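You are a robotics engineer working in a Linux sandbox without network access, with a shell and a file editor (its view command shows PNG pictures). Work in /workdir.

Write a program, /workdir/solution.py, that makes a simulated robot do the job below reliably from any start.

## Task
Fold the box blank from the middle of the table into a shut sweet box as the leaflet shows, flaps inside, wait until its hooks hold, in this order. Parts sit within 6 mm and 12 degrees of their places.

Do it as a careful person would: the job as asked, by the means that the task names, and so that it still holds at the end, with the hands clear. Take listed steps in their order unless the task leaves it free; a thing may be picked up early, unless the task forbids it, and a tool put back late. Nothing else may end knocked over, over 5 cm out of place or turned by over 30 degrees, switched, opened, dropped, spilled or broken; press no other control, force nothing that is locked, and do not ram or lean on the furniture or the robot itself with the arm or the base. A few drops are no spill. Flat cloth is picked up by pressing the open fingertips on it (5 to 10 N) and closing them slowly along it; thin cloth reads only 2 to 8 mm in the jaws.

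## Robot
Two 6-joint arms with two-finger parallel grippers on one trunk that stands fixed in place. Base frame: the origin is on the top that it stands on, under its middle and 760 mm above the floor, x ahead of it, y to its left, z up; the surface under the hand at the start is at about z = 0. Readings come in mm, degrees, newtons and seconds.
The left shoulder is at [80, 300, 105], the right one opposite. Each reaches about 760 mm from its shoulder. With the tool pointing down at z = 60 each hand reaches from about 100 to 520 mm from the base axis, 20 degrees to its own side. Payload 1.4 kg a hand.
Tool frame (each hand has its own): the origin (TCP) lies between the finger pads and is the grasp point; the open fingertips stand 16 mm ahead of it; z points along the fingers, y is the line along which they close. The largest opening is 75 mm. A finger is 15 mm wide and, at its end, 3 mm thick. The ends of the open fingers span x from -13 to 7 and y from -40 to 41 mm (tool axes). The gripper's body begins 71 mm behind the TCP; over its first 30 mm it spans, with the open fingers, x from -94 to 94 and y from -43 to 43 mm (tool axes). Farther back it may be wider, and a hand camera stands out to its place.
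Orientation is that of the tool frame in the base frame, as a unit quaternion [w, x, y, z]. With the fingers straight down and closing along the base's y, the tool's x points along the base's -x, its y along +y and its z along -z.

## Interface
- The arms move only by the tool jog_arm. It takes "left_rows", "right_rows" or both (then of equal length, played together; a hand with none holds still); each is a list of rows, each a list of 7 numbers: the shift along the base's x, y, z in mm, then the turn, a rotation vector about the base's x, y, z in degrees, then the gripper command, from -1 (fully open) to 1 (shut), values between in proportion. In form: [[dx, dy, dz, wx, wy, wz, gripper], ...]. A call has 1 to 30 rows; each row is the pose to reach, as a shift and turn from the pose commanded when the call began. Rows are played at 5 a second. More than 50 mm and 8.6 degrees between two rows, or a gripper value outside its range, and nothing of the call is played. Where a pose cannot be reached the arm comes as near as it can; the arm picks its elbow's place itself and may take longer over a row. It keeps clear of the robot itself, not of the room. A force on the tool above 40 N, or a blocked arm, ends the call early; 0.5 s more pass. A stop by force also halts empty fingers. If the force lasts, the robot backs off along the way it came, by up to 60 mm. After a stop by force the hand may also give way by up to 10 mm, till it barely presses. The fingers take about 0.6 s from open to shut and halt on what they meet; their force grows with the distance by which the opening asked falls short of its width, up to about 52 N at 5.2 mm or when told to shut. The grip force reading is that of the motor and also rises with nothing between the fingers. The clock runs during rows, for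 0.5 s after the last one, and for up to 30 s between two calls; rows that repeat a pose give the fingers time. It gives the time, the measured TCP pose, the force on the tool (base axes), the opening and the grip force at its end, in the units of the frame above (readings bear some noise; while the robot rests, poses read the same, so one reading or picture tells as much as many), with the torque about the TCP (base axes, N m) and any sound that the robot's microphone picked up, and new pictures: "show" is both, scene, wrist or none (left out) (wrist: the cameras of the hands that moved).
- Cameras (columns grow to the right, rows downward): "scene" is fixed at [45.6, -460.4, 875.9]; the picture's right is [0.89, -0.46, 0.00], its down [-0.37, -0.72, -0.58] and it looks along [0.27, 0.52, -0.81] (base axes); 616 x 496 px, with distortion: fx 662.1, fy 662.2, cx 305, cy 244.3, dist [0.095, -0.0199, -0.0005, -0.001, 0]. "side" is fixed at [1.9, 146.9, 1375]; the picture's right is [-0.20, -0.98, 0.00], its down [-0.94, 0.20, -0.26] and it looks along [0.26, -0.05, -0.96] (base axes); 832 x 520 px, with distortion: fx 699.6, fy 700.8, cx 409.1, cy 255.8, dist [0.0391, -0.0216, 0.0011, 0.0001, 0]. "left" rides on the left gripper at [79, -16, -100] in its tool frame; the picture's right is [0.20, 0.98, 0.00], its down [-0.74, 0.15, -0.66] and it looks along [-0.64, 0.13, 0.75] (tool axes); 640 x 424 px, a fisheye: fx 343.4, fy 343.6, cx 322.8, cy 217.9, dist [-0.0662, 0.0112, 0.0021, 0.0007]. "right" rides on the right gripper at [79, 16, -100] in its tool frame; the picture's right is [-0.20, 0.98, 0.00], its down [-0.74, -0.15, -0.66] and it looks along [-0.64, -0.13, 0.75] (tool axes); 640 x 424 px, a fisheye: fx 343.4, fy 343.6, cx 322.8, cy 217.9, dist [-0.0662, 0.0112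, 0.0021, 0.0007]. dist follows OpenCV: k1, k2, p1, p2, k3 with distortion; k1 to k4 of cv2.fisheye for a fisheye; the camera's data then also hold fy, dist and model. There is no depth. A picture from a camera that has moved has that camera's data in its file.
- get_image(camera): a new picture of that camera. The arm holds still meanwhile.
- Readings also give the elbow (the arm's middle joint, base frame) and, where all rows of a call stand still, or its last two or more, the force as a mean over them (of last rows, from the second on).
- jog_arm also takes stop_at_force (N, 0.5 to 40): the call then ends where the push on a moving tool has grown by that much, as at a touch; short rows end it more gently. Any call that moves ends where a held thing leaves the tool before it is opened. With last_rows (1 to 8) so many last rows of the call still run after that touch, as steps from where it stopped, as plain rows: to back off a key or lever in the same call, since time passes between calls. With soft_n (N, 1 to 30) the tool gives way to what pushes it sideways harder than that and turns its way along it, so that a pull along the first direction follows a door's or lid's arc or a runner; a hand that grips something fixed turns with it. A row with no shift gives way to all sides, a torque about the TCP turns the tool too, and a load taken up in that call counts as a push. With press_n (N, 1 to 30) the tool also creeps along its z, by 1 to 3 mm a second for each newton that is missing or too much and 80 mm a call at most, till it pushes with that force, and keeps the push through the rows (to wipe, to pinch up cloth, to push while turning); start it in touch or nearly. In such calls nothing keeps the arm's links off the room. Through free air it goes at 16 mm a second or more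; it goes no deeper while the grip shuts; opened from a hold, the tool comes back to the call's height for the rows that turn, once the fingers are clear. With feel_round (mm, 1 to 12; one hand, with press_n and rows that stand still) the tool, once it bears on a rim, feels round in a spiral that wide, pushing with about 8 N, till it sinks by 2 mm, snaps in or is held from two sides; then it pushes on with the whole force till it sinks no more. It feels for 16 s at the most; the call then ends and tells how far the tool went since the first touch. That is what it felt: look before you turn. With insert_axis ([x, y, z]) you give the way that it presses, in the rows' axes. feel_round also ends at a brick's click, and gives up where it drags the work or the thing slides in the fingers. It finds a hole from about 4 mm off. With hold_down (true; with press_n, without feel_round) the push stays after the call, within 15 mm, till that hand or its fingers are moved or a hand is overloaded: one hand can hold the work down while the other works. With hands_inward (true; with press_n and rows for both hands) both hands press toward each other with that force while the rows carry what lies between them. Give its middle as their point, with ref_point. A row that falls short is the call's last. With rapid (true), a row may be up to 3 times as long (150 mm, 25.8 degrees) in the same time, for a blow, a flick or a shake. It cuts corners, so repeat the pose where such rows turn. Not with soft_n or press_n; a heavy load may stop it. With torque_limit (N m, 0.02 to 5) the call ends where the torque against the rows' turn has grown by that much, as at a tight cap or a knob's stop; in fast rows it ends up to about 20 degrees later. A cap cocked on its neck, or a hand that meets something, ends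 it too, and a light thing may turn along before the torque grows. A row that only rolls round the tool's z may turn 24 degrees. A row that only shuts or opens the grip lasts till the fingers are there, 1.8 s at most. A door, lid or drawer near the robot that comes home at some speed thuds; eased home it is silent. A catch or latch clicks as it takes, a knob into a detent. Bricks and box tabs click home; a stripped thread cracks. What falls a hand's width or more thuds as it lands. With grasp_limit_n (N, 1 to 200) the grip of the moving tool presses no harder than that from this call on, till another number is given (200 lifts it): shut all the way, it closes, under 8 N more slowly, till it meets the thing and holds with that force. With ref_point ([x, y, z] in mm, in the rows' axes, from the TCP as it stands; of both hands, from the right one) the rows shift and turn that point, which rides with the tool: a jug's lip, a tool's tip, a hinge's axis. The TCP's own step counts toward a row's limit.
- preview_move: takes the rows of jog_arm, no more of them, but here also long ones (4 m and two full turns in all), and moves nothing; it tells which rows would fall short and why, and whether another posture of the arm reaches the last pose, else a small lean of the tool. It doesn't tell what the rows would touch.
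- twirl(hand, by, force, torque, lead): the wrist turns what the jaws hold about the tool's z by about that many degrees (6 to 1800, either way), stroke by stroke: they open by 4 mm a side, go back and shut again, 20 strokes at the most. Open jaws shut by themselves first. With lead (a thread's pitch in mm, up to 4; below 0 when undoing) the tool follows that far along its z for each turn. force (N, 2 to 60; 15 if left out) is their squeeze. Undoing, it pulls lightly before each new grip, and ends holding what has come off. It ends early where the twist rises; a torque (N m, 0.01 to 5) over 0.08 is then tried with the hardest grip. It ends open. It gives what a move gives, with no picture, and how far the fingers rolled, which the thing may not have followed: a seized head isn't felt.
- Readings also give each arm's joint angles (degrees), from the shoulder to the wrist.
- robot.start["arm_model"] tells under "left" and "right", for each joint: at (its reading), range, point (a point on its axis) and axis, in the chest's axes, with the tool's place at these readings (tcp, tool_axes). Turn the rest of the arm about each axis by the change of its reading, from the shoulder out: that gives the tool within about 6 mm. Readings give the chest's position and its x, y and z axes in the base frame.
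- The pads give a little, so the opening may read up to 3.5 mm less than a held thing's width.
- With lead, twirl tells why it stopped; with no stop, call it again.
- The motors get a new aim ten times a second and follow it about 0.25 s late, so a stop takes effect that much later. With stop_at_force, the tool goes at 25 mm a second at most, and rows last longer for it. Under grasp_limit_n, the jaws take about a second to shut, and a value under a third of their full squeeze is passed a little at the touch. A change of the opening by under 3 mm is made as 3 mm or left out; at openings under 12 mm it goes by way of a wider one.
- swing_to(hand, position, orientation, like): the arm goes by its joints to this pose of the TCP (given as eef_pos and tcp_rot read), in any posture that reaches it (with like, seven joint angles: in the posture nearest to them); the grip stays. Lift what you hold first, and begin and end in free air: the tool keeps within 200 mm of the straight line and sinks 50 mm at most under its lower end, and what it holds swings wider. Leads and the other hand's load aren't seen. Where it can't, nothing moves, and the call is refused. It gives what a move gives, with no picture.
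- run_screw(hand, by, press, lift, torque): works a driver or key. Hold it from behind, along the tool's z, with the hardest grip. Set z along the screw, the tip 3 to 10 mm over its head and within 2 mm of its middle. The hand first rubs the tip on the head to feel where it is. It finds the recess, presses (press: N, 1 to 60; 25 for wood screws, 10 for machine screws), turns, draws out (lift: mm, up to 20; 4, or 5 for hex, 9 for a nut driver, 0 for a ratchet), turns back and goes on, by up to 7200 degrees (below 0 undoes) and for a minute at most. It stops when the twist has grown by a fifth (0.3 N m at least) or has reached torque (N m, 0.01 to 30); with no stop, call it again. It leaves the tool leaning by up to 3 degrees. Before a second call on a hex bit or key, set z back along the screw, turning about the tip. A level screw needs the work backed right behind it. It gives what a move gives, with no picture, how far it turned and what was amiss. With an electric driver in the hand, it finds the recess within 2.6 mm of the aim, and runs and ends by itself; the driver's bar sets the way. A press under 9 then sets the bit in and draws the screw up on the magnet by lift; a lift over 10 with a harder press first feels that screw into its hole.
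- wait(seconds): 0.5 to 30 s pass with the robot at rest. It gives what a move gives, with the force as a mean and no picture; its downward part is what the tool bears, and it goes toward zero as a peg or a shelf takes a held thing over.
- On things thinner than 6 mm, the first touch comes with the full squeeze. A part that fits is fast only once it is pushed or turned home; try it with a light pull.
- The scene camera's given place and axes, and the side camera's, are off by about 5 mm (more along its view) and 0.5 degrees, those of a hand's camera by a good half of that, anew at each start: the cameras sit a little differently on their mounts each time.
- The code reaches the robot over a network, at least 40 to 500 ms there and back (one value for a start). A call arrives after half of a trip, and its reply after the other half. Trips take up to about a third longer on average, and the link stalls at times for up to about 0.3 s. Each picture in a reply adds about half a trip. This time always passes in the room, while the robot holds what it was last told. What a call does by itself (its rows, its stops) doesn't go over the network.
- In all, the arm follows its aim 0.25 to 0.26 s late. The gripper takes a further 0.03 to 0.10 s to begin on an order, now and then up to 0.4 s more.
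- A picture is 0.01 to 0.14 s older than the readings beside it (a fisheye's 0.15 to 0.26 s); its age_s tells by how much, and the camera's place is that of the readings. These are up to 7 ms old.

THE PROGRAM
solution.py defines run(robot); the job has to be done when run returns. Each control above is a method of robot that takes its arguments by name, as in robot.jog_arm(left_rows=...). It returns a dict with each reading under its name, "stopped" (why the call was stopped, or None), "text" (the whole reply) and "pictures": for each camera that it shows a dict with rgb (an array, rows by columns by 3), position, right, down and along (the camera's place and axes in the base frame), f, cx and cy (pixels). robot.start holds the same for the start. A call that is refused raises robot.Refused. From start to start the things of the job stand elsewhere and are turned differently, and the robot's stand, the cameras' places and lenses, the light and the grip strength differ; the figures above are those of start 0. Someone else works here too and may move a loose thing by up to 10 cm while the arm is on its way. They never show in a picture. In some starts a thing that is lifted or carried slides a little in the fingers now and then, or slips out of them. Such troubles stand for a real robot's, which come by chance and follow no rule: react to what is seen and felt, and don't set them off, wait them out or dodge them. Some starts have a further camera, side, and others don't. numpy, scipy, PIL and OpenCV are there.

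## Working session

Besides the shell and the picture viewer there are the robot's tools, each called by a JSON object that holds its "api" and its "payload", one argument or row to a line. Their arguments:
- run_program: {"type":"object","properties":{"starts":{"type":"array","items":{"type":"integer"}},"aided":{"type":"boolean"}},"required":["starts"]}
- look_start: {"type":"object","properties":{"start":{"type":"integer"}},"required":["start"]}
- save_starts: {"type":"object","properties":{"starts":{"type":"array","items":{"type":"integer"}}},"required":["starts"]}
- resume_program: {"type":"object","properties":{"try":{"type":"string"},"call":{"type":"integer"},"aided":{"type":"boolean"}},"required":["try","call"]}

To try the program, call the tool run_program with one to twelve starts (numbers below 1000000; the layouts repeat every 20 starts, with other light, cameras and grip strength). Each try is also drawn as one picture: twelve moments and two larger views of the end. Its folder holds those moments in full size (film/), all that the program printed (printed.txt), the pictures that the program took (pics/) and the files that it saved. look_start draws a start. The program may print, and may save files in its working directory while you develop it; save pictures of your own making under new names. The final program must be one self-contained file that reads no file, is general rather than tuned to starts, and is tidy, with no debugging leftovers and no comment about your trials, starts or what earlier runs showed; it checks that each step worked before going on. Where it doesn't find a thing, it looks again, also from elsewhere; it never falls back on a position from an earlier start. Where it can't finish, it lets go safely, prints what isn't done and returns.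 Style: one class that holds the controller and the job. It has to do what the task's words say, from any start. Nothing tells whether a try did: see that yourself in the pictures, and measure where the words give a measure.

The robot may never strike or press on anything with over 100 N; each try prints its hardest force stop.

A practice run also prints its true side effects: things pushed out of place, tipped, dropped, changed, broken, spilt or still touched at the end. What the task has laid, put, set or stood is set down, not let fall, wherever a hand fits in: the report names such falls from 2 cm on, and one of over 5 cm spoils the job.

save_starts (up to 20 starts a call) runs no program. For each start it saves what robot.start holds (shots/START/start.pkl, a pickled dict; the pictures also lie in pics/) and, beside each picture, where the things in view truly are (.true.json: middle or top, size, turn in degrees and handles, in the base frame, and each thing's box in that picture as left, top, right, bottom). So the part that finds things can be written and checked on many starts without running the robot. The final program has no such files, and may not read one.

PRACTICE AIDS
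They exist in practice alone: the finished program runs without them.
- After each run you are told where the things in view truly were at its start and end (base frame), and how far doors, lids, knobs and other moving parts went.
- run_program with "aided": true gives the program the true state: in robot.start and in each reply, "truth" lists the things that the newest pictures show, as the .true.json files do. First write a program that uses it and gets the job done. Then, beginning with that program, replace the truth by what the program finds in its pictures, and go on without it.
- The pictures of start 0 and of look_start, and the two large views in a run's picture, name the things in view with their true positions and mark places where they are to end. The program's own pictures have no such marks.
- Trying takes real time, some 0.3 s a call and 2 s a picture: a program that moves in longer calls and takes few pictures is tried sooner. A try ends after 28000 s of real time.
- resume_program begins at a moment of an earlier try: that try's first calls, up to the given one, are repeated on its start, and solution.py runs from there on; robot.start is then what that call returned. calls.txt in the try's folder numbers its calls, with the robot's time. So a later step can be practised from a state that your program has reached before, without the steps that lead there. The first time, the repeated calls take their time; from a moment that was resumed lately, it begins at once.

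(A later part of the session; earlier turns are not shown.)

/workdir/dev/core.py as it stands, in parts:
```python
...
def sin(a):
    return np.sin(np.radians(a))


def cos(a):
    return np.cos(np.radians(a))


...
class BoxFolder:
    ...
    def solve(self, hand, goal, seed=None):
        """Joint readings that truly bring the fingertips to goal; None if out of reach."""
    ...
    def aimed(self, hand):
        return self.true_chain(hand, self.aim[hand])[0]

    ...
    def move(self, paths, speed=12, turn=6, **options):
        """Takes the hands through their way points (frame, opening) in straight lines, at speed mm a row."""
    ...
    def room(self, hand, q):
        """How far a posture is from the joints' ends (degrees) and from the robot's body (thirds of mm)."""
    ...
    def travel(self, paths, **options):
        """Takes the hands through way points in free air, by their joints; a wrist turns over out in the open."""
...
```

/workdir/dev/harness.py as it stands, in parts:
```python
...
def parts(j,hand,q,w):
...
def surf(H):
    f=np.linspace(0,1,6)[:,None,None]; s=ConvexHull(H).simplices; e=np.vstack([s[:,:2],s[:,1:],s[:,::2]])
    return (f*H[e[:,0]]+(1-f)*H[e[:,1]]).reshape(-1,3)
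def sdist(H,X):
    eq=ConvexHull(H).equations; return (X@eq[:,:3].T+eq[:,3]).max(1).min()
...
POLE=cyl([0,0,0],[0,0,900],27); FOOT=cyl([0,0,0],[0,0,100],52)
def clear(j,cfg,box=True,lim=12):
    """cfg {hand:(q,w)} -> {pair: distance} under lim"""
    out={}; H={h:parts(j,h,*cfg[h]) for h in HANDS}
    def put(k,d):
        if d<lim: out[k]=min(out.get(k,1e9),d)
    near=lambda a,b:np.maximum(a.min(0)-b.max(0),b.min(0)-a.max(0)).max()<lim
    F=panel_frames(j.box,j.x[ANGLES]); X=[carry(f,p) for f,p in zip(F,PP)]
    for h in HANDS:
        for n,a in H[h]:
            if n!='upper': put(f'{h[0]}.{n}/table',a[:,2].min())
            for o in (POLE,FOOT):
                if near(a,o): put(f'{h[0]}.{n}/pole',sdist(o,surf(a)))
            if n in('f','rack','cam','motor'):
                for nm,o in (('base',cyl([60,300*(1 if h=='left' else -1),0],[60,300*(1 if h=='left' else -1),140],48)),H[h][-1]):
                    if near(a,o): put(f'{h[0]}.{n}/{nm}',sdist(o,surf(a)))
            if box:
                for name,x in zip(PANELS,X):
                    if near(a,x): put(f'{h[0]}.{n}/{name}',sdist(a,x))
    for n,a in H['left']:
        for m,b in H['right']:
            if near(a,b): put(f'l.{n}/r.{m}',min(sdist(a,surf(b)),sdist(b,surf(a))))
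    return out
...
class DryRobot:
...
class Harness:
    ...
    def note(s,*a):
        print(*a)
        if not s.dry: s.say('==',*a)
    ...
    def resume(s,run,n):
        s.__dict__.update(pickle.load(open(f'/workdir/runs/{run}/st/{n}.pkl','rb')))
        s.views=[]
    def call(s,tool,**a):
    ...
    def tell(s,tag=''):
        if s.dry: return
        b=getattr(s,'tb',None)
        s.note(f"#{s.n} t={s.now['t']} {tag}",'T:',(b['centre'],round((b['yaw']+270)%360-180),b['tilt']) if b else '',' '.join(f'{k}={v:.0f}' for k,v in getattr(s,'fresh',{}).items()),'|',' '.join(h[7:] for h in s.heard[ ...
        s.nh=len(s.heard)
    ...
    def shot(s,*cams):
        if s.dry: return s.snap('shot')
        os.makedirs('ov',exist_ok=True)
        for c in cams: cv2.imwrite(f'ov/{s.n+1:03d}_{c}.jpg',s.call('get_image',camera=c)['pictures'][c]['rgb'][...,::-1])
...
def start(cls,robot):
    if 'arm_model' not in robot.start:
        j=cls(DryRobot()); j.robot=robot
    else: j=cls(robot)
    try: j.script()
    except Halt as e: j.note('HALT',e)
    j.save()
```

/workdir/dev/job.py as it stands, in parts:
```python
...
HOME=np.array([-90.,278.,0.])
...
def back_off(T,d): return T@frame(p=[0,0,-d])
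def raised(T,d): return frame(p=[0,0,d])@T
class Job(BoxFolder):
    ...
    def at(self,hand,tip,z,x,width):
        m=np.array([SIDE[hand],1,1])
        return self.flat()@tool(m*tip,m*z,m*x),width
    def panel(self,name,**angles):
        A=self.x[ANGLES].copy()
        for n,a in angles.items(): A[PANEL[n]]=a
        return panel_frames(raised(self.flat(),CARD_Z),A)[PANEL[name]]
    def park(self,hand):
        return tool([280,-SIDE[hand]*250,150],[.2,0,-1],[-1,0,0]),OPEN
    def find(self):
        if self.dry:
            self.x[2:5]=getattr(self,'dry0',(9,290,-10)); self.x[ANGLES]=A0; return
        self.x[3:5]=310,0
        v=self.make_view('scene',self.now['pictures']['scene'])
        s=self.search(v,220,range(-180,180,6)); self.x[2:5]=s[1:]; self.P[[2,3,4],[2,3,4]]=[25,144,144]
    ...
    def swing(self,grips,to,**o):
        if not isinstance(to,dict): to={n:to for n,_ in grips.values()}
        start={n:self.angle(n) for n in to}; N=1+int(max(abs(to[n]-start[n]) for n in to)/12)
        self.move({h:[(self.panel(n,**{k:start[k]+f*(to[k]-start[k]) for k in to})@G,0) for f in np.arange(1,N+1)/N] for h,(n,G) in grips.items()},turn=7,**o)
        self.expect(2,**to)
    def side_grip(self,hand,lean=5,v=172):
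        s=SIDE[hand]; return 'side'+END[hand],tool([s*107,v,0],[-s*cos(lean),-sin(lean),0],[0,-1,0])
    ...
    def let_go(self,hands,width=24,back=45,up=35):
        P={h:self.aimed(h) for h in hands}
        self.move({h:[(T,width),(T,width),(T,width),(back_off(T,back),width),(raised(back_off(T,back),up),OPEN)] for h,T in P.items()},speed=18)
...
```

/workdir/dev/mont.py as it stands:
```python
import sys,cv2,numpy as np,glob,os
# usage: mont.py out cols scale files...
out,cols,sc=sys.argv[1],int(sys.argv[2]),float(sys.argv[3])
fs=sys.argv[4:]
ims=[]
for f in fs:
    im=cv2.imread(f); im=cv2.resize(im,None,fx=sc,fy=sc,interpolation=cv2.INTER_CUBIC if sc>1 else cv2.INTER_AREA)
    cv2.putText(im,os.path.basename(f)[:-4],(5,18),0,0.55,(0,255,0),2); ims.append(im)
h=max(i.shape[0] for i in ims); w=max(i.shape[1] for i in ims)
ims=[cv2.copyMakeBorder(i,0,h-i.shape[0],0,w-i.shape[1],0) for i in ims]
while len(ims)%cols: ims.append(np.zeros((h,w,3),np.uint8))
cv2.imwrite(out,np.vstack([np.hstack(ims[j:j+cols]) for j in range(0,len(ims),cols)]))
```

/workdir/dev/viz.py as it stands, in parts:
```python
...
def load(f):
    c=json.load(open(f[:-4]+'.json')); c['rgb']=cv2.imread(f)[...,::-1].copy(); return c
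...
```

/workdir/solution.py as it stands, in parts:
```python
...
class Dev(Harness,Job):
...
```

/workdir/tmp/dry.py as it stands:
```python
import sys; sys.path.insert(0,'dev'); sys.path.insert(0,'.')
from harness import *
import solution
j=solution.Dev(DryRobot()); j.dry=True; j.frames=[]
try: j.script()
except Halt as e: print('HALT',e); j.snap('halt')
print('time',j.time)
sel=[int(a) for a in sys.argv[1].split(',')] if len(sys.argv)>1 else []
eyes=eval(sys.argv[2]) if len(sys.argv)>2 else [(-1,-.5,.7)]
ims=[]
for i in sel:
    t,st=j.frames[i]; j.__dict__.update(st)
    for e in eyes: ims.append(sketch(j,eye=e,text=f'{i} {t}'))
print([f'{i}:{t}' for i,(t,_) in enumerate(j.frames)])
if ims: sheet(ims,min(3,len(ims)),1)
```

View /workdir/runs/014_start0/film.png

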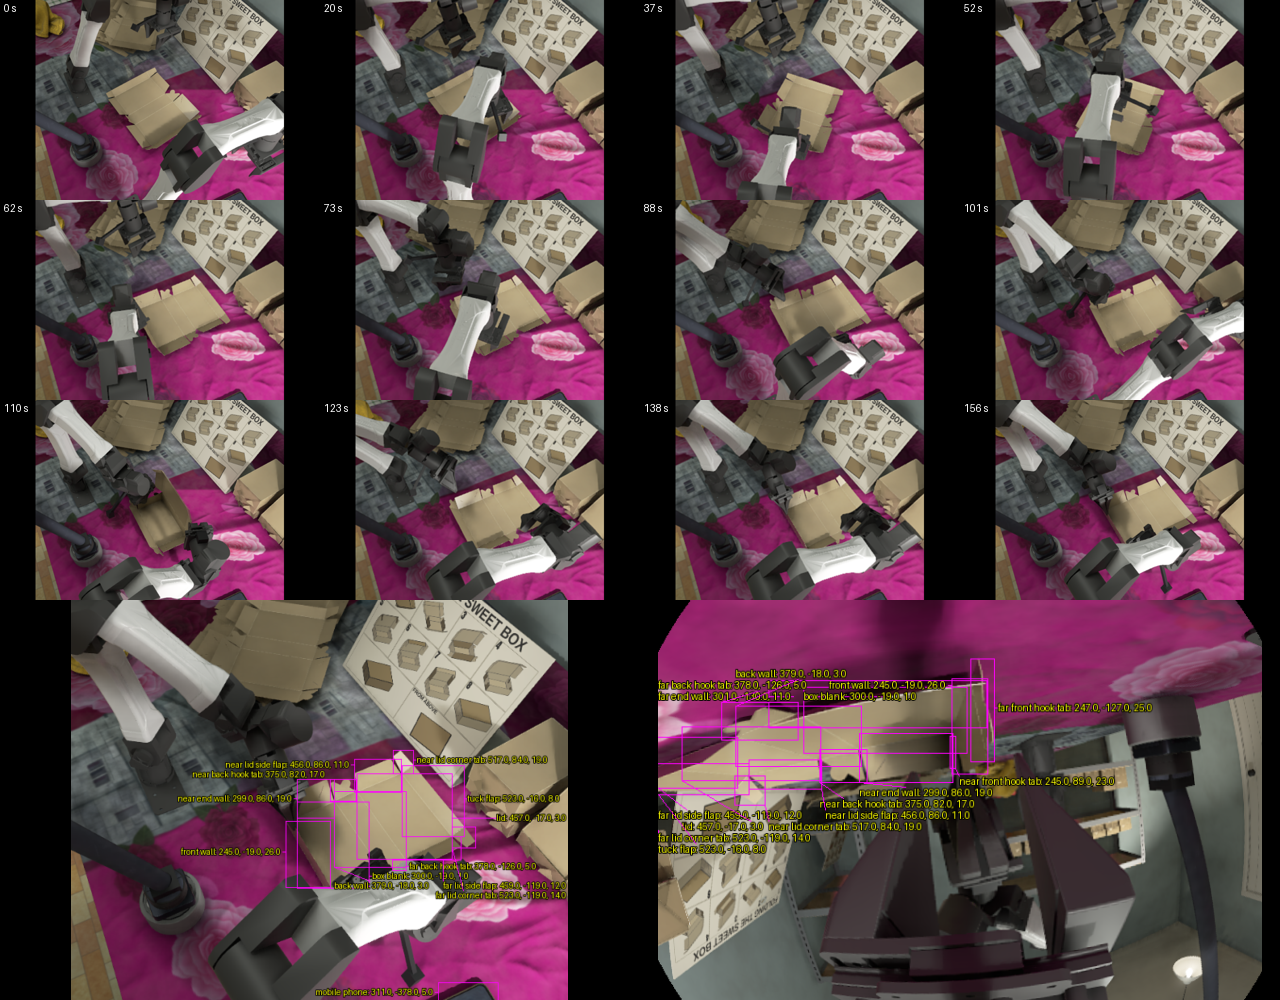

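```bash
cd /workdir; grep -v '^==' runs/014_start0/full.txt | sed -n '/^#55/,$p' | cut -c1-260 | head -60
```

```text
#55 t=105.4 take:44 | r at [101.9 171.8  13.1] err [ 0.2 -0.2  0.5] [ 0.1  0.1 -0.2] F [-0.3  1.9  0.7] w 0.5
      T: [283.0, -3.0, 2.0] sideR=42 endL=90 fhookL=18 cornerR=16 bhookR=23 front=50 bhookL=60 lid=0 tuck=32 back=-0 endR=42 sideL=31 fhookR=10
    > heard: thud
#56 t=109.4 swing:49 | r at [106.7  53.5 117.5] err [ 1.3  2.  -0.8] [ 0.2 -0.4 -0.6] F [-0.2  2.6  0.5] w 0.5
      T: [282.0, -4.0, 2.0] sideR=19 endL=91 fhookL=17 cornerR=16 bhookL=60 bhookR=1 front=50 sideL=30 endR=39 back=91 lid=-5 tuck=32 cornerL=41 fhookR=10
#60 t=113.1 swing:49 | r at [104.9 121.   96.7] err [ 1.1 -1.7  0.1] [-0.3  0.1 -0. ] F [-0.1 -4.5 -0.9] w 0.5
      T: [282.0, -4.0, 2.0] sideR=30 endL=90 fhookL=17 cornerR=16 bhookL=60 bhookR=6 front=50 lid=-4 tuck=32 back=54 endR=39 sideL=30 fhookR=10
#61 t=115.7 let_go:60 | r at [143.2 108.6 147.4] err [ 0.9  0.3 -1.9] [-0.  -0.2 -0. ] F [-1.3 -1.  -2. ] w 74.9
      T: [282.0, -4.0, 1.0] endL=90 fhookL=17 front=50 bhookL=60 back=3 bhookR=6 sideR=30 endR=39 sideL=30 cornerR=16 fhookR=10 lid=-4
#63 look ('right',) share 0.08 pose [  0.3  -0.3 -90.  279.7  -1.5   1.4] true [282.0, -4.0, 1.0] front=52(50) back=47(3) lid=-1(-4)? tuck=29(32) endR=47(39)? fhookR=10(10) bhookR=22(6) sideR=30(30) cornerR=17(16) endL=91(90) fhookL=20(17) bhookL=60(60) sideL=
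#64 t=120.0 swing:49 | l at [-105.   -20.2   22.9] err [-0.4  1.7  1.5] [0.5 0.3 0.2] F [3.  1.6 0.9] w 0.3
      T: [283.0, -3.0, 1.0] endL=55 fhookL=17 bhookL=59 front=50 back=3 bhookR=7 sideR=30 endR=39 sideL=30 cornerR=16 lid=-4 fhookR=10 cornerL=41
#65 t=122.5 let_go:60 | l at [-126.3  -49.3   85.2] err [-1.  -0.1 -0.3] [0.1 0.1 0.1] F [ 0.5  0.4 -3.4] w 74.6
      T: [284.0, -3.0, 1.0] fhookL=17 endL=52 front=50 bhookL=59 bhookR=7 sideR=30 endR=39 cornerR=16 back=3 fhookR=10 lid=-4 sideL=30 tuck=31
#68 look ('left', 'right') share 0.14 pose [  0.1  -0.1 -89.5 282.2  -1.4   1.2] true [284.0, -3.0, 1.0] front=52(50) back=45(3) lid=1(-4) tuck=29(31) endR=46(39)? fhookR=11(10) bhookR=22(7) sideR=30(30) cornerR=17(16) endL=50(52) fhookL=20(17) bhookL=60(59) s
#69 t=130.4 take:41 | l at [-68.8 -79.9  84.7] err [-1.8  2.9 -0.3] [0.3 0.1 1.1] F [1.6 1.8 2.5] w 74.6
      T: [284.0, -3.0, 1.0] fhookL=17 front=50 endL=52 bhookR=7 sideR=30 bhookL=59 endR=39 cornerR=16 back=3 fhookR=10 lid=-4 tuck=31 sideL=30
#71 look ('left',) share 0.24 pose [  0.1  -0.1 -89.3 280.4  -0.4   1.2] true [284.0, -3.0, 1.0] front=52(50) back=46(3) lid=0(-4) tuck=29(31) endR=47(39) fhookR=10(10) bhookR=22(7) sideR=30(30) cornerR=17(16) endL=50(52) fhookL=20(17) bhookL=60(59) sideL=29 c
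#72 t=134.7 take:43 | l at [-36.1 -67.3  22.8] err [-1.  -0.3  0.2] [-0.1  0.2 -0.2] F [-4.1  0.  -1.3] w 24.2
      T: [302.0, -12.0, 1.0] fhookL=17 front=43 endL=52 bhookR=7 endR=39 fhookR=10 bhookL=59 sideR=30 back=3 lid=-4 sideL=30
#73 t=136.3 take:44 | l at [-31.4 -61.4  30.5] err [3.6 5.6 7.9] [ 1.8 -1.4  0.1] F [-1.8 -0.5  1.6] w 0.3
      T: [298.0, -15.0, 1.0] fhookL=17 front=58 endL=51 bhookR=7 bhookL=59 endR=39 fhookR=10 back=3 sideR=30 lid=-4 sideL=30
#74 t=138.3 swing:49 | l at [-29.7 -45.5  33.2] err [5.3 8.5 7.1] [ 2.8 -1.7  0.2] F [-2.7 -2.5  6.4] w 0.3
      T: [298.0, -17.0, 1.0] fhookL=5 front=87 endL=49 bhookL=59 back=3 bhookR=7 endR=38 fhookR=4 sideR=30 sideL=30 lid=-4
#75 t=141.1 script:20 | r at [154.4 -32.2  66.9] err [0.1 0.4 0.5] [-0.1  0.3 -0.3] F [-0.5  0.  -0.7] w 71.8
      T: [298.0, -17.0, 1.0] fhookL=5 front=87 fhookR=4 endL=49 endR=38 bhookL=59 bhookR=7 back=3 sideL=30 sideR=30 lid=-4
#77 look ('right',) share 0.05 pose [ -0.1   0.  -89.3 280.7  -1.1   0.3] true [298.0, -17.0, 1.0] front=90(87) back=46(3) lid=0(-4) tuck=29 endR=36(38) fhookR=5(4)? bhookR=22(7) sideR=30(29) cornerR=17 endL=50(49)? fhookL=5(5)? bhookL=60(59) sideL=29(30) corn
#78 t=144.9 script:21 | r at [155.2 -32.5  14.3] err [ 8.8  0.2 -3.7] [-0.1 -2.5 -0.5] F [7.1 3.9 0.8] w 71.8
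      T: [298.0, -17.0, 1.0] fhookR=2 fhookL=4 front=88 endR=14 endL=49 bhookR=7 bhookL=59 back=3 sideR=29 sideL=30 lid=-4
#79 t=147.9 script:22 | r at [102.6 -32.4  30.9] err [ 2.2  0.2 -1.2] [ 0.2 -0.5 -0. ] F [ 1.4  1.  -0.1] w 71.8
      T: [298.0, -16.0, 1.0] fhookR=1 fhookL=4 endR=21 front=88 endL=49 bhookR=7 bhookL=59 back=3 sideR=29 sideL=30 lid=-4
#80 t=150.9 script:23 | r at [ 93.3 -22.2  27.1] err [  2.9 -11.9  -4. ] [-3.4 -0.5  0.2] F [ 3.4 -1.9  1.2] w 24.7
      T: [300.0, -15.0, 1.0] fhookR=2 fhookL=4 endR=21 front=88 endL=49 bhookR=7 bhookL=58 back=3 sideR=29 sideL=30 lid=-4
#81 t=153.9 script:24 | r at [147.3 -18.1  57.9] err [0.3 0.5 0.9] [-0.2 -0.  -0.2] F [-1.1 -1.1 -1.1] w 42.9
      T: [300.0, -19.0, 1.0] fhookL=4 fhookR=2 front=88 endR=21 endL=49 bhookR=7 bhookL=58 back=3 sideR=29 sideL=29 lid=-4
#83 look ('right',) share 0.15 pose [  0.3   0.8 -89.1 280.9  -0.6   1.2] true [300.0, -19.0, 1.0] front=91(88) back=46(3) lid=0(-4) tuck=29 endR=90(21) fhookR=90(2) bhookR=22(7) sideR=30(29) cornerR=17 endL=50(49)? fhookL=5(4)? bhookL=60(58) sideL=29(29) corn
```

```bash
cd /workdir; python - <<'E'
import json,glob,collections
for n in (0,1,2,3,4,5,6,7):
    seen={}
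    for f in glob.glob(f'shots/{n}/pics/*.true.json'):
        d=json.load(open(f)); d=d if isinstance(d,list) else d.get('things',d)
        for t in d:
            if not any(k in t['name'] for k in('wall','tab','flap')) and t['name']!='lid': seen[(t['name'],tuple(t.get('centre',t.get('middle'))))]=(t.get('size'),t.get('yaw'))
    if n in(0,1,2): 
        for k,v in sorted(seen.items()): print(n,k,v)
E
python dev/mont.py tmp/m.png 2 0.9 start0/pics/000_side.png runs/014_start0/film/07_*.png && echo ok
```

```text
0 ('box blank', (290.0, -10.0, 1.0)) ([108.0, 178.0, 1.0], -81.0)
0 ('box blank', (392.0, 468.0, 16.0)) ([108.0, 178.0, 1.0], -130.0)
0 ('mobile phone', (311.0, -378.0, 5.0)) ([76.0, 9.0, 164.0], -93.0)
1 ('box blank', (290.0, -60.0, 1.0)) ([108.0, 178.0, 1.0], -81.0)
1 ('box blank', (377.0, 469.0, 15.0)) ([108.0, 178.0, 1.0], -134.0)
1 ('box blank', (392.0, 418.0, 16.0)) ([108.0, 178.0, 1.0], -130.0)
1 ('mobile phone', (311.0, -428.0, 5.0)) ([76.0, 9.0, 164.0], -93.0)
2 ('box blank', (340.0, -10.0, 1.0)) ([108.0, 178.0, 1.0], -81.0)
2 ('box blank', (442.0, 468.0, 16.0)) ([108.0, 178.0, 1.0], -130.0)
2 ('mobile phone', (361.0, -378.0, 5.0)) ([76.0, 9.0, 164.0], -93.0)
ok
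```

View /workdir/tmp/m.png

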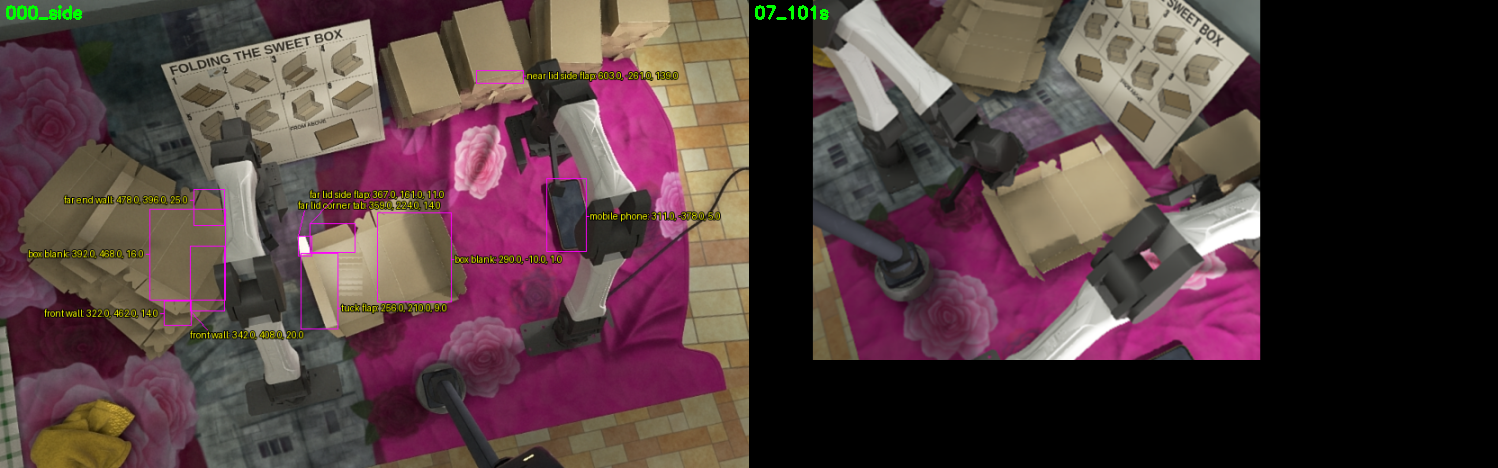

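```bash
cd /workdir; python - <<'E'
s=open('dev/harness.py').read()
s=s.replace("            for o in (POLE,FOOT):","""            low=a[a[:,2]<260]
            if len(low): put(f'{h[0]}.{n}/FAR',520-low[:,0].max())
            if near(a,PILE): put(f'{h[0]}.{n}/PILE',sdist(PILE,surf(a)))
            for o in (POLE,FOOT):""")
s=s.replace("def clear(","PILE=np.array(list(itertools.product((230,530),(222,500),(-10,55))),float)\ndef clear(")
open('dev/harness.py','w').write(s)
E
cat > tmp/t1.py <<'E'
import sys; sys.path.insert(0,'dev'); sys.path.insert(0,'.')
from harness import *
from job import *
import solution
j=solution.Dev(DryRobot()); j.dry=True; j.dry0=(-90,272,0); j.find()
res=[]
for yaw,x,y,v,lean in itertools.product((-90,-100,-110),(255,270),(0,30,60),(150,165),(5,13)):
    j.x[2:5]=yaw,x,y
    n,G=j.side_grip('right',lean,v); R=[];X=[];Z=[]
    for T in (raised(back_off(j.panel(n,sideR=45)@G,45),35),j.panel(n,sideR=45)@G,j.panel(n,sideR=30,back=45)@G,j.panel(n,sideR=18,back=92,lid=-10)@G,back_off(j.panel(n,sideR=18,back=92,lid=0)@G,30)):
        q=j.solve('right',T); R.append(round(j.room('right',q)))
        if q is not None: P=np.vstack([p for _,p in parts(j,'right',q,0)[:-1]]); X.append(P[:,0].max()); Z.append(P[:,2].min())
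    if min(R)>4: print(yaw,x,y,v,lean,R,round(max(X)),round(min(Z[2:])))
E
python tmp/t1.py | awk '$(NF-1)<515 && $NF>8'
```

```text
(no output)
```

```bash
cd /workdir; python tmp/t1.py | sort -k11 -n | head -30
```

```text
-110 255 0 165 13 [27, 36, 21, 9, 5] 526 40
-110 255 30 165 13 [32, 40, 26, 10, 6] 528 40
-110 255 60 165 13 [36, 43, 30, 12, 7] 529 40
-110 270 0 165 13 [26, 39, 25, 11, 7] 541 40
-110 270 30 165 13 [32, 42, 30, 11, 6] 543 40
-110 270 60 165 13 [37, 43, 33, 13, 7] 544 40
-100 255 30 150 13 [23, 41, 34, 12, 6] 565 25
-100 255 0 150 13 [18, 37, 29, 12, 6] 566 25
-100 255 60 150 13 [28, 42, 38, 14, 6] 567 25
-100 255 30 165 13 [21, 39, 36, 15, 9] 580 40
-100 270 30 150 13 [21, 39, 38, 14, 7] 580 25
-100 255 0 165 13 [16, 34, 32, 15, 10] 581 40
-100 255 60 165 13 [25, 42, 41, 16, 9] 581 40
-100 270 0 150 13 [16, 35, 34, 14, 8] 581 25
-100 270 60 150 13 [26, 42, 41, 16, 8] 582 25
-90 255 0 150 5 [20, 39, 34, 12, 5] 582 1
-90 255 60 150 5 [29, 44, 40, 14, 5] 584 1
-100 270 30 165 13 [18, 36, 40, 17, 10] 595 40
-100 270 0 165 13 [13, 32, 36, 17, 11] 596 40
-100 270 60 165 13 [23, 41, 45, 19, 11] 596 40
-90 255 0 165 5 [18, 36, 34, 15, 8] 597 16
-90 270 0 150 5 [18, 36, 34, 15, 8] 597 1
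-90 255 30 165 5 [22, 40, 38, 15, 7] 598 16
-90 270 30 150 5 [22, 40, 38, 16, 7] 598 1
-90 255 60 165 5 [26, 43, 42, 16, 7] 599 16
-90 270 60 150 5 [26, 43, 42, 17, 8] 599 1
-90 270 0 165 5 [15, 33, 33, 18, 10] 612 16
-90 270 30 165 5 [19, 37, 37, 18, 9] 613 16
-90 255 30 150 13 [8, 27, 38, 21, 13] 614 25
-90 270 60 165 5 [23, 40, 41, 19, 10] 614 16
```

```bash
cd /workdir
cat > solution.py <<'E'
import sys; sys.path.insert(0,'/workdir/dev')
from harness import *
from job import *
class Dev(Harness,Job):
    def script(s):
        s.resume('014_start0',59); h='left'
        r={'right':s.side_grip('right')}
        s.swing(r,dict(back=91,lid=-12)); s.tell('lid back')
        P=lambda v,z,w,lean=52,u=89.5:s.at(h,np.array([u,v,z]),np.array([0,sin(lean),-cos(lean)]),np.array([0,-1.,0]),w)
        s.move({h:[(s.aimed(h),12),P(-15,30,64,45,93)]},speed=8); s.tell('open')
        s.move({h:[P(35,25,64,u=93)]},speed=8); s.tell('there'); s.shot(h)
        s.move({h:[P(35,25,0)]},speed=4,hold=2); s.tell('shut'); s.shot(h)
        s.move({h:[P(35,25,20),P(-10,70,20)]},speed=8); s.tell('left off')
        s.swing(r,dict(lid=-5)); s.tell('lid')
        T=s.aimed('right'); s.move({'right':[(T,20),(back_off(T,30),20)]},speed=5); s.tell('right off')
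        for _ in range(3): s.call('wait',seconds=1); s.tell()
        s.shot('scene')
def run(robot): start(Dev,robot)
E
python tmp/dry.py 0,1 "[(-1,.8,.5)]" | cut -c1-230
```

```text
  swing:49 r rows 1 margin 19 l.f/endL=-0 r.f/sideR=3 r.f/cornerR=12
  script:10 l rows 5 margin 37 r.f/sideR=-0 l.f/endL=6 r.f/cornerR=10
  script:11 l rows 7 margin 34 r.f/sideR=-0 l.f/sideL=7 r.f/cornerR=10
  script:12 l rows 8 margin 34 l.f/endL=-2 l.f/bhookL=-2 r.f/sideR=-0 l.rack/endL=0 l.f/sideL=7 r.f/cornerR=10
  script:13 l rows 10 margin 34 r.f/sideR=-0 l.f/bhookL=2 l.f/endL=3 l.rack/endL=3 r.f/cornerR=10 l.f/sideL=11
  swing:49 r rows 1 margin 18 r.f/sideR=2
  script:15 r rows 9 margin 13 r.f/sideR=5 r.f/cornerR=10
time 14.200000000000003
['0:shot', '1:shot', '2:shot']
```

{"api": "resume_program", "payload": {
  "try": "runs/014_start0",
  "call": 59,
  "aided": true
}}

```text
start 0: the program ran to its end; ended at 133 s after 13 calls; force stops 0; side effects: box tipped; box was pushed out of place; picture: runs/015_start0/film.png
truly, at the start (base frame, mm): box blank middle [290.0, -10.0, 1.0], turned -81.0 degrees; far front hook tab middle [426.0, 342.0, 26.0], turned to 20.0 degrees (shut 90.0, open 0.0); far lid corner tab middle [359.0, 224.0, 14.0], turned to 16.0 degrees (shut 90.0, open 0.0); far front hook tab middle [355.0, 400.0, 12.0], turned to -0.0 degrees (shut 90.0, open 0.0); far end wall middle [478.0, 396.0, 25.0], turned to 22.0 degrees (shut 90.0, open 0.0); front wall middle [342.0, 408.0, 20.0], turned to 13.0 degrees (shut 90.0, open 0.0); near lid corner tab middle [343.0, 399.0, 3.0], turned to 0.0 degrees (shut 90.0, open 0.0); near lid corner tab middle [334.0, 395.0, 2.0], turned to 0.0 degrees (shut 90.0, open 0.0); near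 lid corner tab middle [337.0, 410.0, 4.0], turned to 0.0 degrees (shut 90.0, open 0.0); mobile phone middle [311.0, -378.0, 5.0], turned -93.0 degrees; far lid side flap middle [367.0, 161.0, 11.0], turned to 33.9 degrees (shut 90.0, open 0.0); near lid corner tab middle [300.0, 392.0, 1.0], turned to 0.0 degrees (shut 90.0, open 0.0); tuck flap middle [256.0, 210.0, 9.0], turned to 34.0 degrees (shut 90.0, open 0.0); box blank middle [392.0, 468.0, 16.0], turned -130.0 degrees; near lid side flap middle [603.0, -261.0, 139.0], turned to 88.7 degrees (shut 90.0, open 0.0); front wall middle [322.0, 462.0, 14.0], turned to -0.0 degrees (shut 90.0, open 0.0)
truly, at the end (base frame, mm): box blank middle [282.0, -2.0, 1.0], turned 177.0 degrees; far lid side flap middle [332.0, -109.0, 105.0], turned to 17.2 degrees (shut 90.0, open 0.0); near end wall middle [286.0, 87.0, 25.0], turned to 89.6 degrees (shut 90.0, open 0.0); far lid corner tab middle [332.0, -108.0, 169.0], turned to 15.7 degrees (shut 90.0, open 0.0); near front hook tab middle [222.0, 108.0, 21.0], turned to 17.2 degrees (shut 90.0, open 0.0); near lid side flap middle [339.0, 98.0, 105.0], turned to 30.0 degrees (shut 90.0, open 0.0); near back hook tab middle [323.0, 87.0, 24.0], turned to 88.6 degrees (shut 90.0, open 0.0); far back hook tab middle [330.0, -112.0, 23.0], turned to 1.8 degrees (shut 90.0, open 0.0); near lid corner tab middle [335.0, 95.0, 166.0], turned to 41.2 degrees (shut 90.0, open 0.0); front wall middle [212.0, 2.0, 20.0], turned to 49.2 degrees (shut 90.0, open 0.0); far end wall middle [277.0, -110.0, 16.0], turned to 38.8 degrees (shut 90.0, open 0.0); lid middle [342.0, -5.0, 103.0], turned to -6.1 degrees (shut 90.0, open 0.0); back wall middle [336.0, -5.0, 26.0], turned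 to 89.6 degrees (shut 90.0, open 0.0); tuck flap middle [342.0, -5.0, 170.0], turned to 31.1 degrees (shut 90.0, open 0.0); far front hook tab middle [210.0, -106.0, 20.0], turned to 9.5 degrees (shut 90.0, open 0.0); far lid side flap middle [565.0, -107.0, 137.0], turned to 88.7 degrees (shut 90.0, open 0.0)
truly, parts that move: far front hook tab turns from 90 (shut) to 0 (open) degrees: 20 at the start, 20 to 20 on the way, 20 at the end; far lid corner tab turns from 90 (shut) to 0 (open) degrees: 16 at the start, 15.7 to 16 on the way, 15.7 at the end; far front hook tab turns from 90 (shut) to 0 (open) degrees: -0 at the start, -0 to -0 on the way, -0 at the end; far end wall turns from 90 (shut) to 0 (open) degrees: 22 at the start, 22 to 89.8 on the way, 38.8 at the end; front wall turns from 90 (shut) to 0 (open) degrees: 13 at the start, 13 to 13 on the way, 13 at the end; near lid corner tab turns from 90 (shut) to 0 (open) degrees: 0 at the start, 0 to 0 on the way, 0 at the end; near lid corner tab turns from 90 (shut) to 0 (open) degrees: 0 at the start, 0 to 0 on the way, 0 at the end; near lid corner tab turns from 90 (shut) to 0 (open) degrees: 0 at the start, 0 to 0 on the way, 0 at the end
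#60 t=111.7 lid back T: ([282.0, -4.0, 3.0], -91, 1) sideR=18 endL=91 fhookL=17 cornerR=16 bhookL=60 bhookR=2 front=50 sideL=30 endR=39 back=89 lid=-9 tuck=32 cornerL=41 fhookR=10 | 
#61 t=113.7 open T: ([280.0, -3.0, 2.0], -91, 1) sideR=18 endL=87 fhookL=17 cornerR=16 bhookL=55 bhookR=4 sideL=30 front=50 endR=39 back=87 lid=-9 tuck=32 cornerL=41 fhookR=10 | 
#62 t=115.9 there T: ([280.0, -3.0, 2.0], -91, 1) bhookL=53 sideR=18 endL=86 cornerR=16 sideL=30 fhookL=17 bhookR=4 back=87 endR=39 lid=-9 tuck=32 front=50 cornerL=41 fhookR=10 | 
#64 t=119.7 shut T: ([283.0, -4.0, 2.0], -92, 1) bhookL=91 endL=90 sideR=18 cornerR=16 sideL=30 fhookL=17 back=86 bhookR=4 endR=39 lid=-7 front=50 tuck=31 cornerL=41 fhookR=10 | thud
#66 t=123.3 left off T: ([283.0, -3.0, 5.0], -92, 2) sideR=17 cornerR=16 endL=90 fhookL=17 bhookL=89 sideL=30 bhookR=2 front=49 endR=39 cornerL=41 lid=-8 back=89 tuck=31 fhookR=10 | 
#67 t=124.3 lid T: ([282.0, -2.0, 2.0], -92, 2) sideR=17 cornerR=16 endL=90 fhookL=17 sideL=30 bhookL=89 bhookR=2 cornerL=41 endR=39 front=49 lid=-6 back=90 tuck=31 fhookR=10 | 
#68 t=127.3 right off T: ([282.0, -2.0, 1.0], -93, 0) sideR=17 endL=90 cornerR=16 fhookL=17 sideL=30 bhookL=89 bhookR=2 cornerL=41 front=49 endR=39 lid=-6 back=90 tuck=31 fhookR=10 | 
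#69 t=129.1  T: ([282.0, -2.0, 1.0], -93, 0) sideR=17 endL=90 cornerR=16 fhookL=17 sideL=30 bhookL=89 bhookR=2 cornerL=41 front=49 endR=39 lid=-6 back=90 tuck=31 fhookR=10 | 
#70 t=130.9  T: ([282.0, -2.0, 1.0], -93, 0) sideR=17 endL=90 cornerR=16 fhookL=17 sideL=30 bhookL=89 bhookR=2 cornerL=41 front=49 endR=39 lid=-6 back=90 tuck=31 fhookR=10 | 
#71 t=132.6  T: ([282.0, -2.0, 1.0], -93, 0) sideR=17 endL=90 cornerR=16 fhookL=17 sideL=30 bhookL=89 bhookR=2 cornerL=41 front=49 endR=39 lid=-6 back=90 tuck=31 fhookR=10 |
```

```bash
cd /workdir; cat > solution.py <<'E'
import sys; sys.path.insert(0,'/workdir/dev')
from harness import *
from job import *
class Dev(Harness,Job):
    def script(s):
        s.resume('015_start0',67)
        r={'right':s.side_grip('right')}; s.x[2:5]=-92,280,0
        def tell(t): s.note(t,s.tb['centre'],s.tb['tilt'],{k:round(s.tr[k]) for k in('lid','back','sideR','sideL','tuck')}) if not s.dry else 0
        for a in (-20,-35,15,25,35):
            s.swing(r,dict(lid=a)); tell(f'held {a}')
            T=s.aimed('right'); s.move({'right':[(T,50)]},speed=30); tell('open'); s.call('wait',seconds=2); tell('wait')
            s.move({'right':[(T,0)]},speed=6,hold=1)
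def run(robot): start(Dev,robot)
E
python tmp/dry.py | cut -c1-200
```

```text
  swing:49 r rows 4 margin 20 r.f/sideR=1 r.f/cornerR=8
  script:11 r rows 1 margin 21 
  script:12 r rows 5 margin 21 r.f/sideR=-0 r.f/cornerR=10
  swing:49 r rows 4 margin 19 r.f/sideR=-0 r.f/cornerR=8
  script:11 r rows 1 margin 19 
  script:12 r rows 5 margin 19 r.f/sideR=-0 r.f/cornerR=10
  swing:49 r rows 10 margin 2 r.f/sideR=1 r.cam/table=6
  script:11 r rows 1 margin 2 l.f/cornerL=4 r.cam/table=6 l.rack/cornerL=12
  script:12 r rows 5 margin 2 r.f/sideR=-1 l.f/cornerL=4 r.cam/table=6 r.f/cornerR=10 l.rack/cornerL=12
HALT the right hand cannot reach [ 299. -107.  112.]
time 15.000000000000004
['0:halt']
```

```bash
cd /workdir; cat > solution.py <<'E'
import sys; sys.path.insert(0,'/workdir/dev')
from harness import *
from job import *
class Dev(Harness,Job):
    def script(s):
        s.resume('015_start0',67)
        r={'right':s.side_grip('right')}; s.x[2:5]=-92,280,0
        def tell(t): s.note(t,s.tb['centre'],s.tb['tilt'],{k:round(s.tr[k]) for k in('lid','back','sideR','sideL','tuck')}) if not s.dry else 0
        s.travel({'left':[s.park('left')]})
        for a in (-20,-35):
            s.swing(r,dict(lid=a)); tell(f'held {a}')
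            T=s.aimed('right'); s.move({'right':[(T,70)]},speed=30); tell('open'); s.call('wait',seconds=2); tell('wait')
            s.move({'right':[(T,0)]},speed=6,hold=1)
        s.swing(r,dict(lid=-5)); s.let_go(['right'],back=30,up=30); tell('free')
        s.travel({'right':[s.park('right')]})
        P=lambda v,z:s.at('left',np.array([20,v,z]),np.array([0,.5,-1]),np.array([0,-1.,0]),0)
        s.travel({'left':[P(85,215)]}); s.move({'left':[P(85,165)]})
        for v in (25,10,-5,-20):
            s.move({'left':[P(v,160)]},speed=5); tell(f'pushed {v}')
            s.move({'left':[P(85,165)]}); s.call('wait',seconds=2); tell('wait')
def run(robot): start(Dev,robot)
E
python tmp/dry.py | cut -c1-200 | tail -12
```

```text
  script:17 l rows 8 margin 3 
  script:17 l rows 5 margin 7 
  script:19 l rows 13 margin 18 l.f/tuck=-2 l.f/lid=5
  script:20 l rows 6 margin 18 l.f/tuck=-2 l.f/lid=7
  script:19 l rows 16 margin 18 l.f/tuck=-2 l.f/lid=5
  script:20 l rows 7 margin 18 l.f/tuck=-1 l.f/lid=4
  script:19 l rows 19 margin 18 l.f/tuck=-2 l.f/lid=5
  script:20 l rows 8 margin 18 l.f/tuck=-2 l.f/lid=9
  script:19 l rows 22 margin 18 l.f/tuck=-2 l.f/lid=6
  script:20 l rows 9 margin 18 l.f/tuck=-2 l.f/lid=5
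time 50.399999999999984
[]
```

{"api": "resume_program", "payload": {
  "try": "runs/015_start0",
  "call": 67,
  "aided": true
}}

```text
start 0: the program ran to its end; ended at 193 s after 26 calls; force stops 0; side effects: box tipped; box was pushed out of place; blank tuck is still touched; picture: runs/016_start0/film.png
truly, at the start (base frame, mm): box blank middle [290.0, -10.0, 1.0], turned -81.0 degrees; far front hook tab middle [426.0, 342.0, 26.0], turned to 20.0 degrees (shut 90.0, open 0.0); far lid corner tab middle [359.0, 224.0, 14.0], turned to 16.0 degrees (shut 90.0, open 0.0); far front hook tab middle [355.0, 400.0, 12.0], turned to -0.0 degrees (shut 90.0, open 0.0); far end wall middle [478.0, 396.0, 25.0], turned to 22.0 degrees (shut 90.0, open 0.0); front wall middle [342.0, 408.0, 20.0], turned to 13.0 degrees (shut 90.0, open 0.0); near lid corner tab middle [343.0, 399.0, 3.0], turned to 0.0 degrees (shut 90.0, open 0.0); near lid corner tab middle [334.0, 395.0, 2.0], turned to 0.0 degrees (shut 90.0, open 0.0); near lid corner tab middle [337.0, 410.0, 4.0], turned to 0.0 degrees (shut 90.0, open 0.0); mobile phone middle [311.0, -378.0, 5.0], turned -93.0 degrees; far lid side flap middle [367.0, 161.0, 11.0], turned to 33.9 degrees (shut 90.0, open 0.0); near lid corner tab middle [300.0, 392.0, 1.0], turned to 0.0 degrees (shut 90.0, open 0.0); tuck flap middle [256.0, 210.0, 9.0], turned to 34.0 degrees (shut 90.0, open 0.0); box blank middle [392.0, 468.0, 16.0], turned -130.0 degrees; near lid side flap middle [603.0, -261.0, 139.0], turned to 88.7 degrees (shut 90.0, open 0.0); front wall middle [322.0, 462.0, 14.0], turned to -0.0 degrees (shut 90.0, open 0.0)
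truly, at the end (base frame, mm): box blank middle [296.0, 9.0, 15.0], turned 170.0 degrees; tuck flap middle [379.0, -6.0, 166.0], turned to 29.4 degrees (shut 90.0, open 0.0); lid middle [372.0, -4.0, 100.0], turned to 2.8 degrees (shut 90.0, open 0.0); near lid corner tab middle [386.0, 96.0, 166.0], turned to 31.6 degrees (shut 90.0, open 0.0); near lid side flap middle [381.0, 98.0, 103.0], turned to 28.6 degrees (shut 90.0, open 0.0); far lid corner tab middle [357.0, -107.0, 167.0], turned to 15.1 degrees (shut 90.0, open 0.0); far lid side flap middle [349.0, -106.0, 103.0], turned to 20.0 degrees (shut 90.0, open 0.0); back wall middle [354.0, -1.0, 25.0], turned to 89.3 degrees (shut 90.0, open 0.0); near end wall middle [317.0, 95.0, 38.0], turned to 89.6 degrees (shut 90.0, open 0.0); near back hook tab middle [351.0, 91.0, 27.0], turned to 88.5 degrees (shut 90.0, open 0.0); front wall middle [232.0, 19.0, 50.0], turned to 46.3 degrees (shut 90.0, open 0.0); near front hook tab middle [255.0, 124.0, 51.0], turned to 16.6 degrees (shut 90.0, open 0.0); far back hook tab middle [335.0, -107.0, 23.0], turned to 2.0 degrees (shut 90.0, open 0.0); far end wall middle [281.0, -99.0, 29.0], turned to 38.4 degrees (shut 90.0, open 0.0); mobile phone middle [311.0, -378.0, 5.0], turned -93.0 degrees; far front hook tab middle [218.0, -88.0, 50.0], turned to 9.2 degrees (shut 90.0, open 0.0)
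truly, parts that move: far front hook tab turns from 90 (shut) to 0 (open) degrees: 20 at the start, 20 to 20 on the way, 20 at the end; far lid corner tab turns from 90 (shut) to 0 (open) degrees: 16 at the start, 15.1 to 16 on the way, 15.1 at the end; far front hook tab turns from 90 (shut) to 0 (open) degrees: -0 at the start, -0 to -0 on the way, -0 at the end; far end wall turns from 90 (shut) to 0 (open) degrees: 22 at the start, 22 to 39.1 on the way, 38.4 at the end; front wall turns from 90 (shut) to 0 (open) degrees: 13 at the start, 13 to 13 on the way, 13 at the end; near lid corner tab turns from 90 (shut) to 0 (open) degrees: 0 at the start, 0 to 0 on the way, 0 at the end; near lid corner tab turns from 90 (shut) to 0 (open) degrees: 0 at the start, 0 to 0 on the way, 0 at the end; near lid corner tab turns from 90 (shut) to 0 (open) degrees: 0 at the start, 0 to 0 on the way, 0 at the end
held -20 [277.0, 3.0, 15.0] 13 {'lid': -6, 'back': 89, 'sideR': 14, 'sideL': 30, 'tuck': 31}
open [283.0, -2.0, 1.0] 0 {'lid': -6, 'back': 90, 'sideR': 22, 'sideL': 30, 'tuck': 31}
wait [283.0, -2.0, 1.0] 0 {'lid': -6, 'back': 90, 'sideR': 22, 'sideL': 30, 'tuck': 31}
held -35 [281.0, 3.0, 6.0] 6 {'lid': -27, 'back': 89, 'sideR': 16, 'sideL': 30, 'tuck': 31}
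open [283.0, 3.0, 1.0] 0 {'lid': -15, 'back': 89, 'sideR': 21, 'sideL': 30, 'tuck': 31}
wait [283.0, 3.0, 1.0] 0 {'lid': -15, 'back': 89, 'sideR': 21, 'sideL': 30, 'tuck': 31}
free [294.0, 9.0, 1.0] 0 {'lid': -8, 'back': 90, 'sideR': 20, 'sideL': 29, 'tuck': 30}
pushed 25 [294.0, 9.0, 1.0] 0 {'lid': 20, 'back': 90, 'sideR': 20, 'sideL': 29, 'tuck': 30}
wait [294.0, 9.0, 1.0] 0 {'lid': 4, 'back': 90, 'sideR': 20, 'sideL': 29, 'tuck': 30}
pushed 10 [294.0, 9.0, 1.0] 0 {'lid': 25, 'back': 90, 'sideR': 20, 'sideL': 29, 'tuck': 30}
wait [294.0, 9.0, 1.0] 0 {'lid': 9, 'back': 90, 'sideR': 20, 'sideL': 29, 'tuck': 30}
pushed -5 [294.0, 9.0, 1.0] 0 {'lid': 29, 'back': 90, 'sideR': 20, 'sideL': 29, 'tuck': 30}
wait [294.0, 9.0, 1.0] 0 {'lid': 14, 'back': 90, 'sideR': 20, 'sideL': 29, 'tuck': 30}
pushed -20 [294.0, 9.0, 1.0] 0 {'lid': 15, 'back': 90, 'sideR': 20, 'sideL': 29, 'tuck': 30}
wait [296.0, 9.0, 15.0] 15 {'lid': 3, 'back': 89, 'sideR': 20, 'sideL': 29, 'tuck': 29}
```

```bash
cd /workdir
cat > tmp/t1.py <<'E'
import sys; sys.path.insert(0,'dev'); sys.path.insert(0,'.')
from harness import *
from job import *
import solution
j=solution.Dev(DryRobot()); j.dry=True; j.dry0=(-90,272,0); j.find()
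def ev(h,Ts):
    R=[];X=[];Z=[]
    for T in Ts:
        q=j.solve(h,T); R.append(round(j.room(h,q)))
        if q is None: return [-1],0,0
        P=np.vstack([p for _,p in parts(j,h,q,0)[:-1]]); X.append(P[P[:,2]<260,0].max()); Z.append(P[:,2].min())
    return R,round(max(X)),round(min(Z[1:]))
for yaw,x,y in ((-90,260,0),(-105,260,20),(-120,265,40),(-135,270,60)):
    j.x[2:5]=yaw,x,y
    for v,l0,l1 in ((150,13,13),(150,25,25),(165,20,20),(150,-25,25),(135,-20,30),(165,-35,15),(135,35,35)):
        n,G=j.side_grip('right',l0,v); n,H=j.side_grip('right',l1,v)
        print(yaw,v,l0,l1,*ev('right',(raised(back_off(j.panel(n,sideR=45)@G,45),25),j.panel(n,sideR=45)@G,j.panel(n,sideR=30,back=45)@j.side_grip('right',(l0+l1)/2,v)[1],j.panel(n,sideR=18,back=92,lid=-10)@H,back_off(j.panel(n,sideR=18,back=92,lid=0)@H,30))))
E
python tmp/t1.py
```

```text
-90 150 13 13 [5, 22, 35, 22, 16] 620 13
-90 150 25 25 [-1] 0 0
-90 165 20 20 [-1] 0 0
-90 150 -25 25 [42, 44, 34, 35, 28] 477 11
-90 135 -20 30 [39, 47, 34, 35, 29] 483 11
-90 165 -35 15 [37, 38, 26, 27, 21] 462 10
-90 135 35 35 [-1] 0 0
-105 150 13 13 [29, 40, 28, 9, 4] 543 13
-105 150 25 25 [8, 24, 30, 18, 9] 591 2
-105 165 20 20 [14, 31, 32, 19, 10] 587 9
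-105 150 -25 25 [30, 28, 17, 18, 9] 419 11
-105 135 -20 30 [32, 29, 20, 18, 9] 415 11
-105 165 -35 15 [23, 23, 11, 15, 9] 413 10
-105 135 35 35 [-1] 0 0
-120 150 13 13 [29, 37, 19, 6, 3] 473 13
-120 150 25 25 [26, 34, 22, 15, 6] 509 2
-120 165 20 20 [29, 36, 23, 16, 7] 506 9
-120 150 -25 25 [19, 16, 7, 15, 6] 369 11
-120 135 -20 30 [21, 17, 9, 14, 6] 365 11
-120 165 -35 15 [16, 14, 2, 11, 9] 362 10
-120 135 35 35 [18, 30, 22, 13, 5] 534 -13
-135 150 13 13 [27, 24, 14, 12, 13] 391 13
-135 150 25 25 [23, 30, 22, 23, 14] 429 2
-135 165 20 20 [24, 32, 21, 21, 14] 425 9
-135 150 -25 25 [18, 11, 6, 23, 14] 311 11
-135 135 -20 30 [18, 11, 7, 25, 15] 309 11
-135 165 -35 15 [15, 12, 2, 16, 15] 317 10
-135 135 35 35 [21, 28, 25, 26, 17] 446 -13
```

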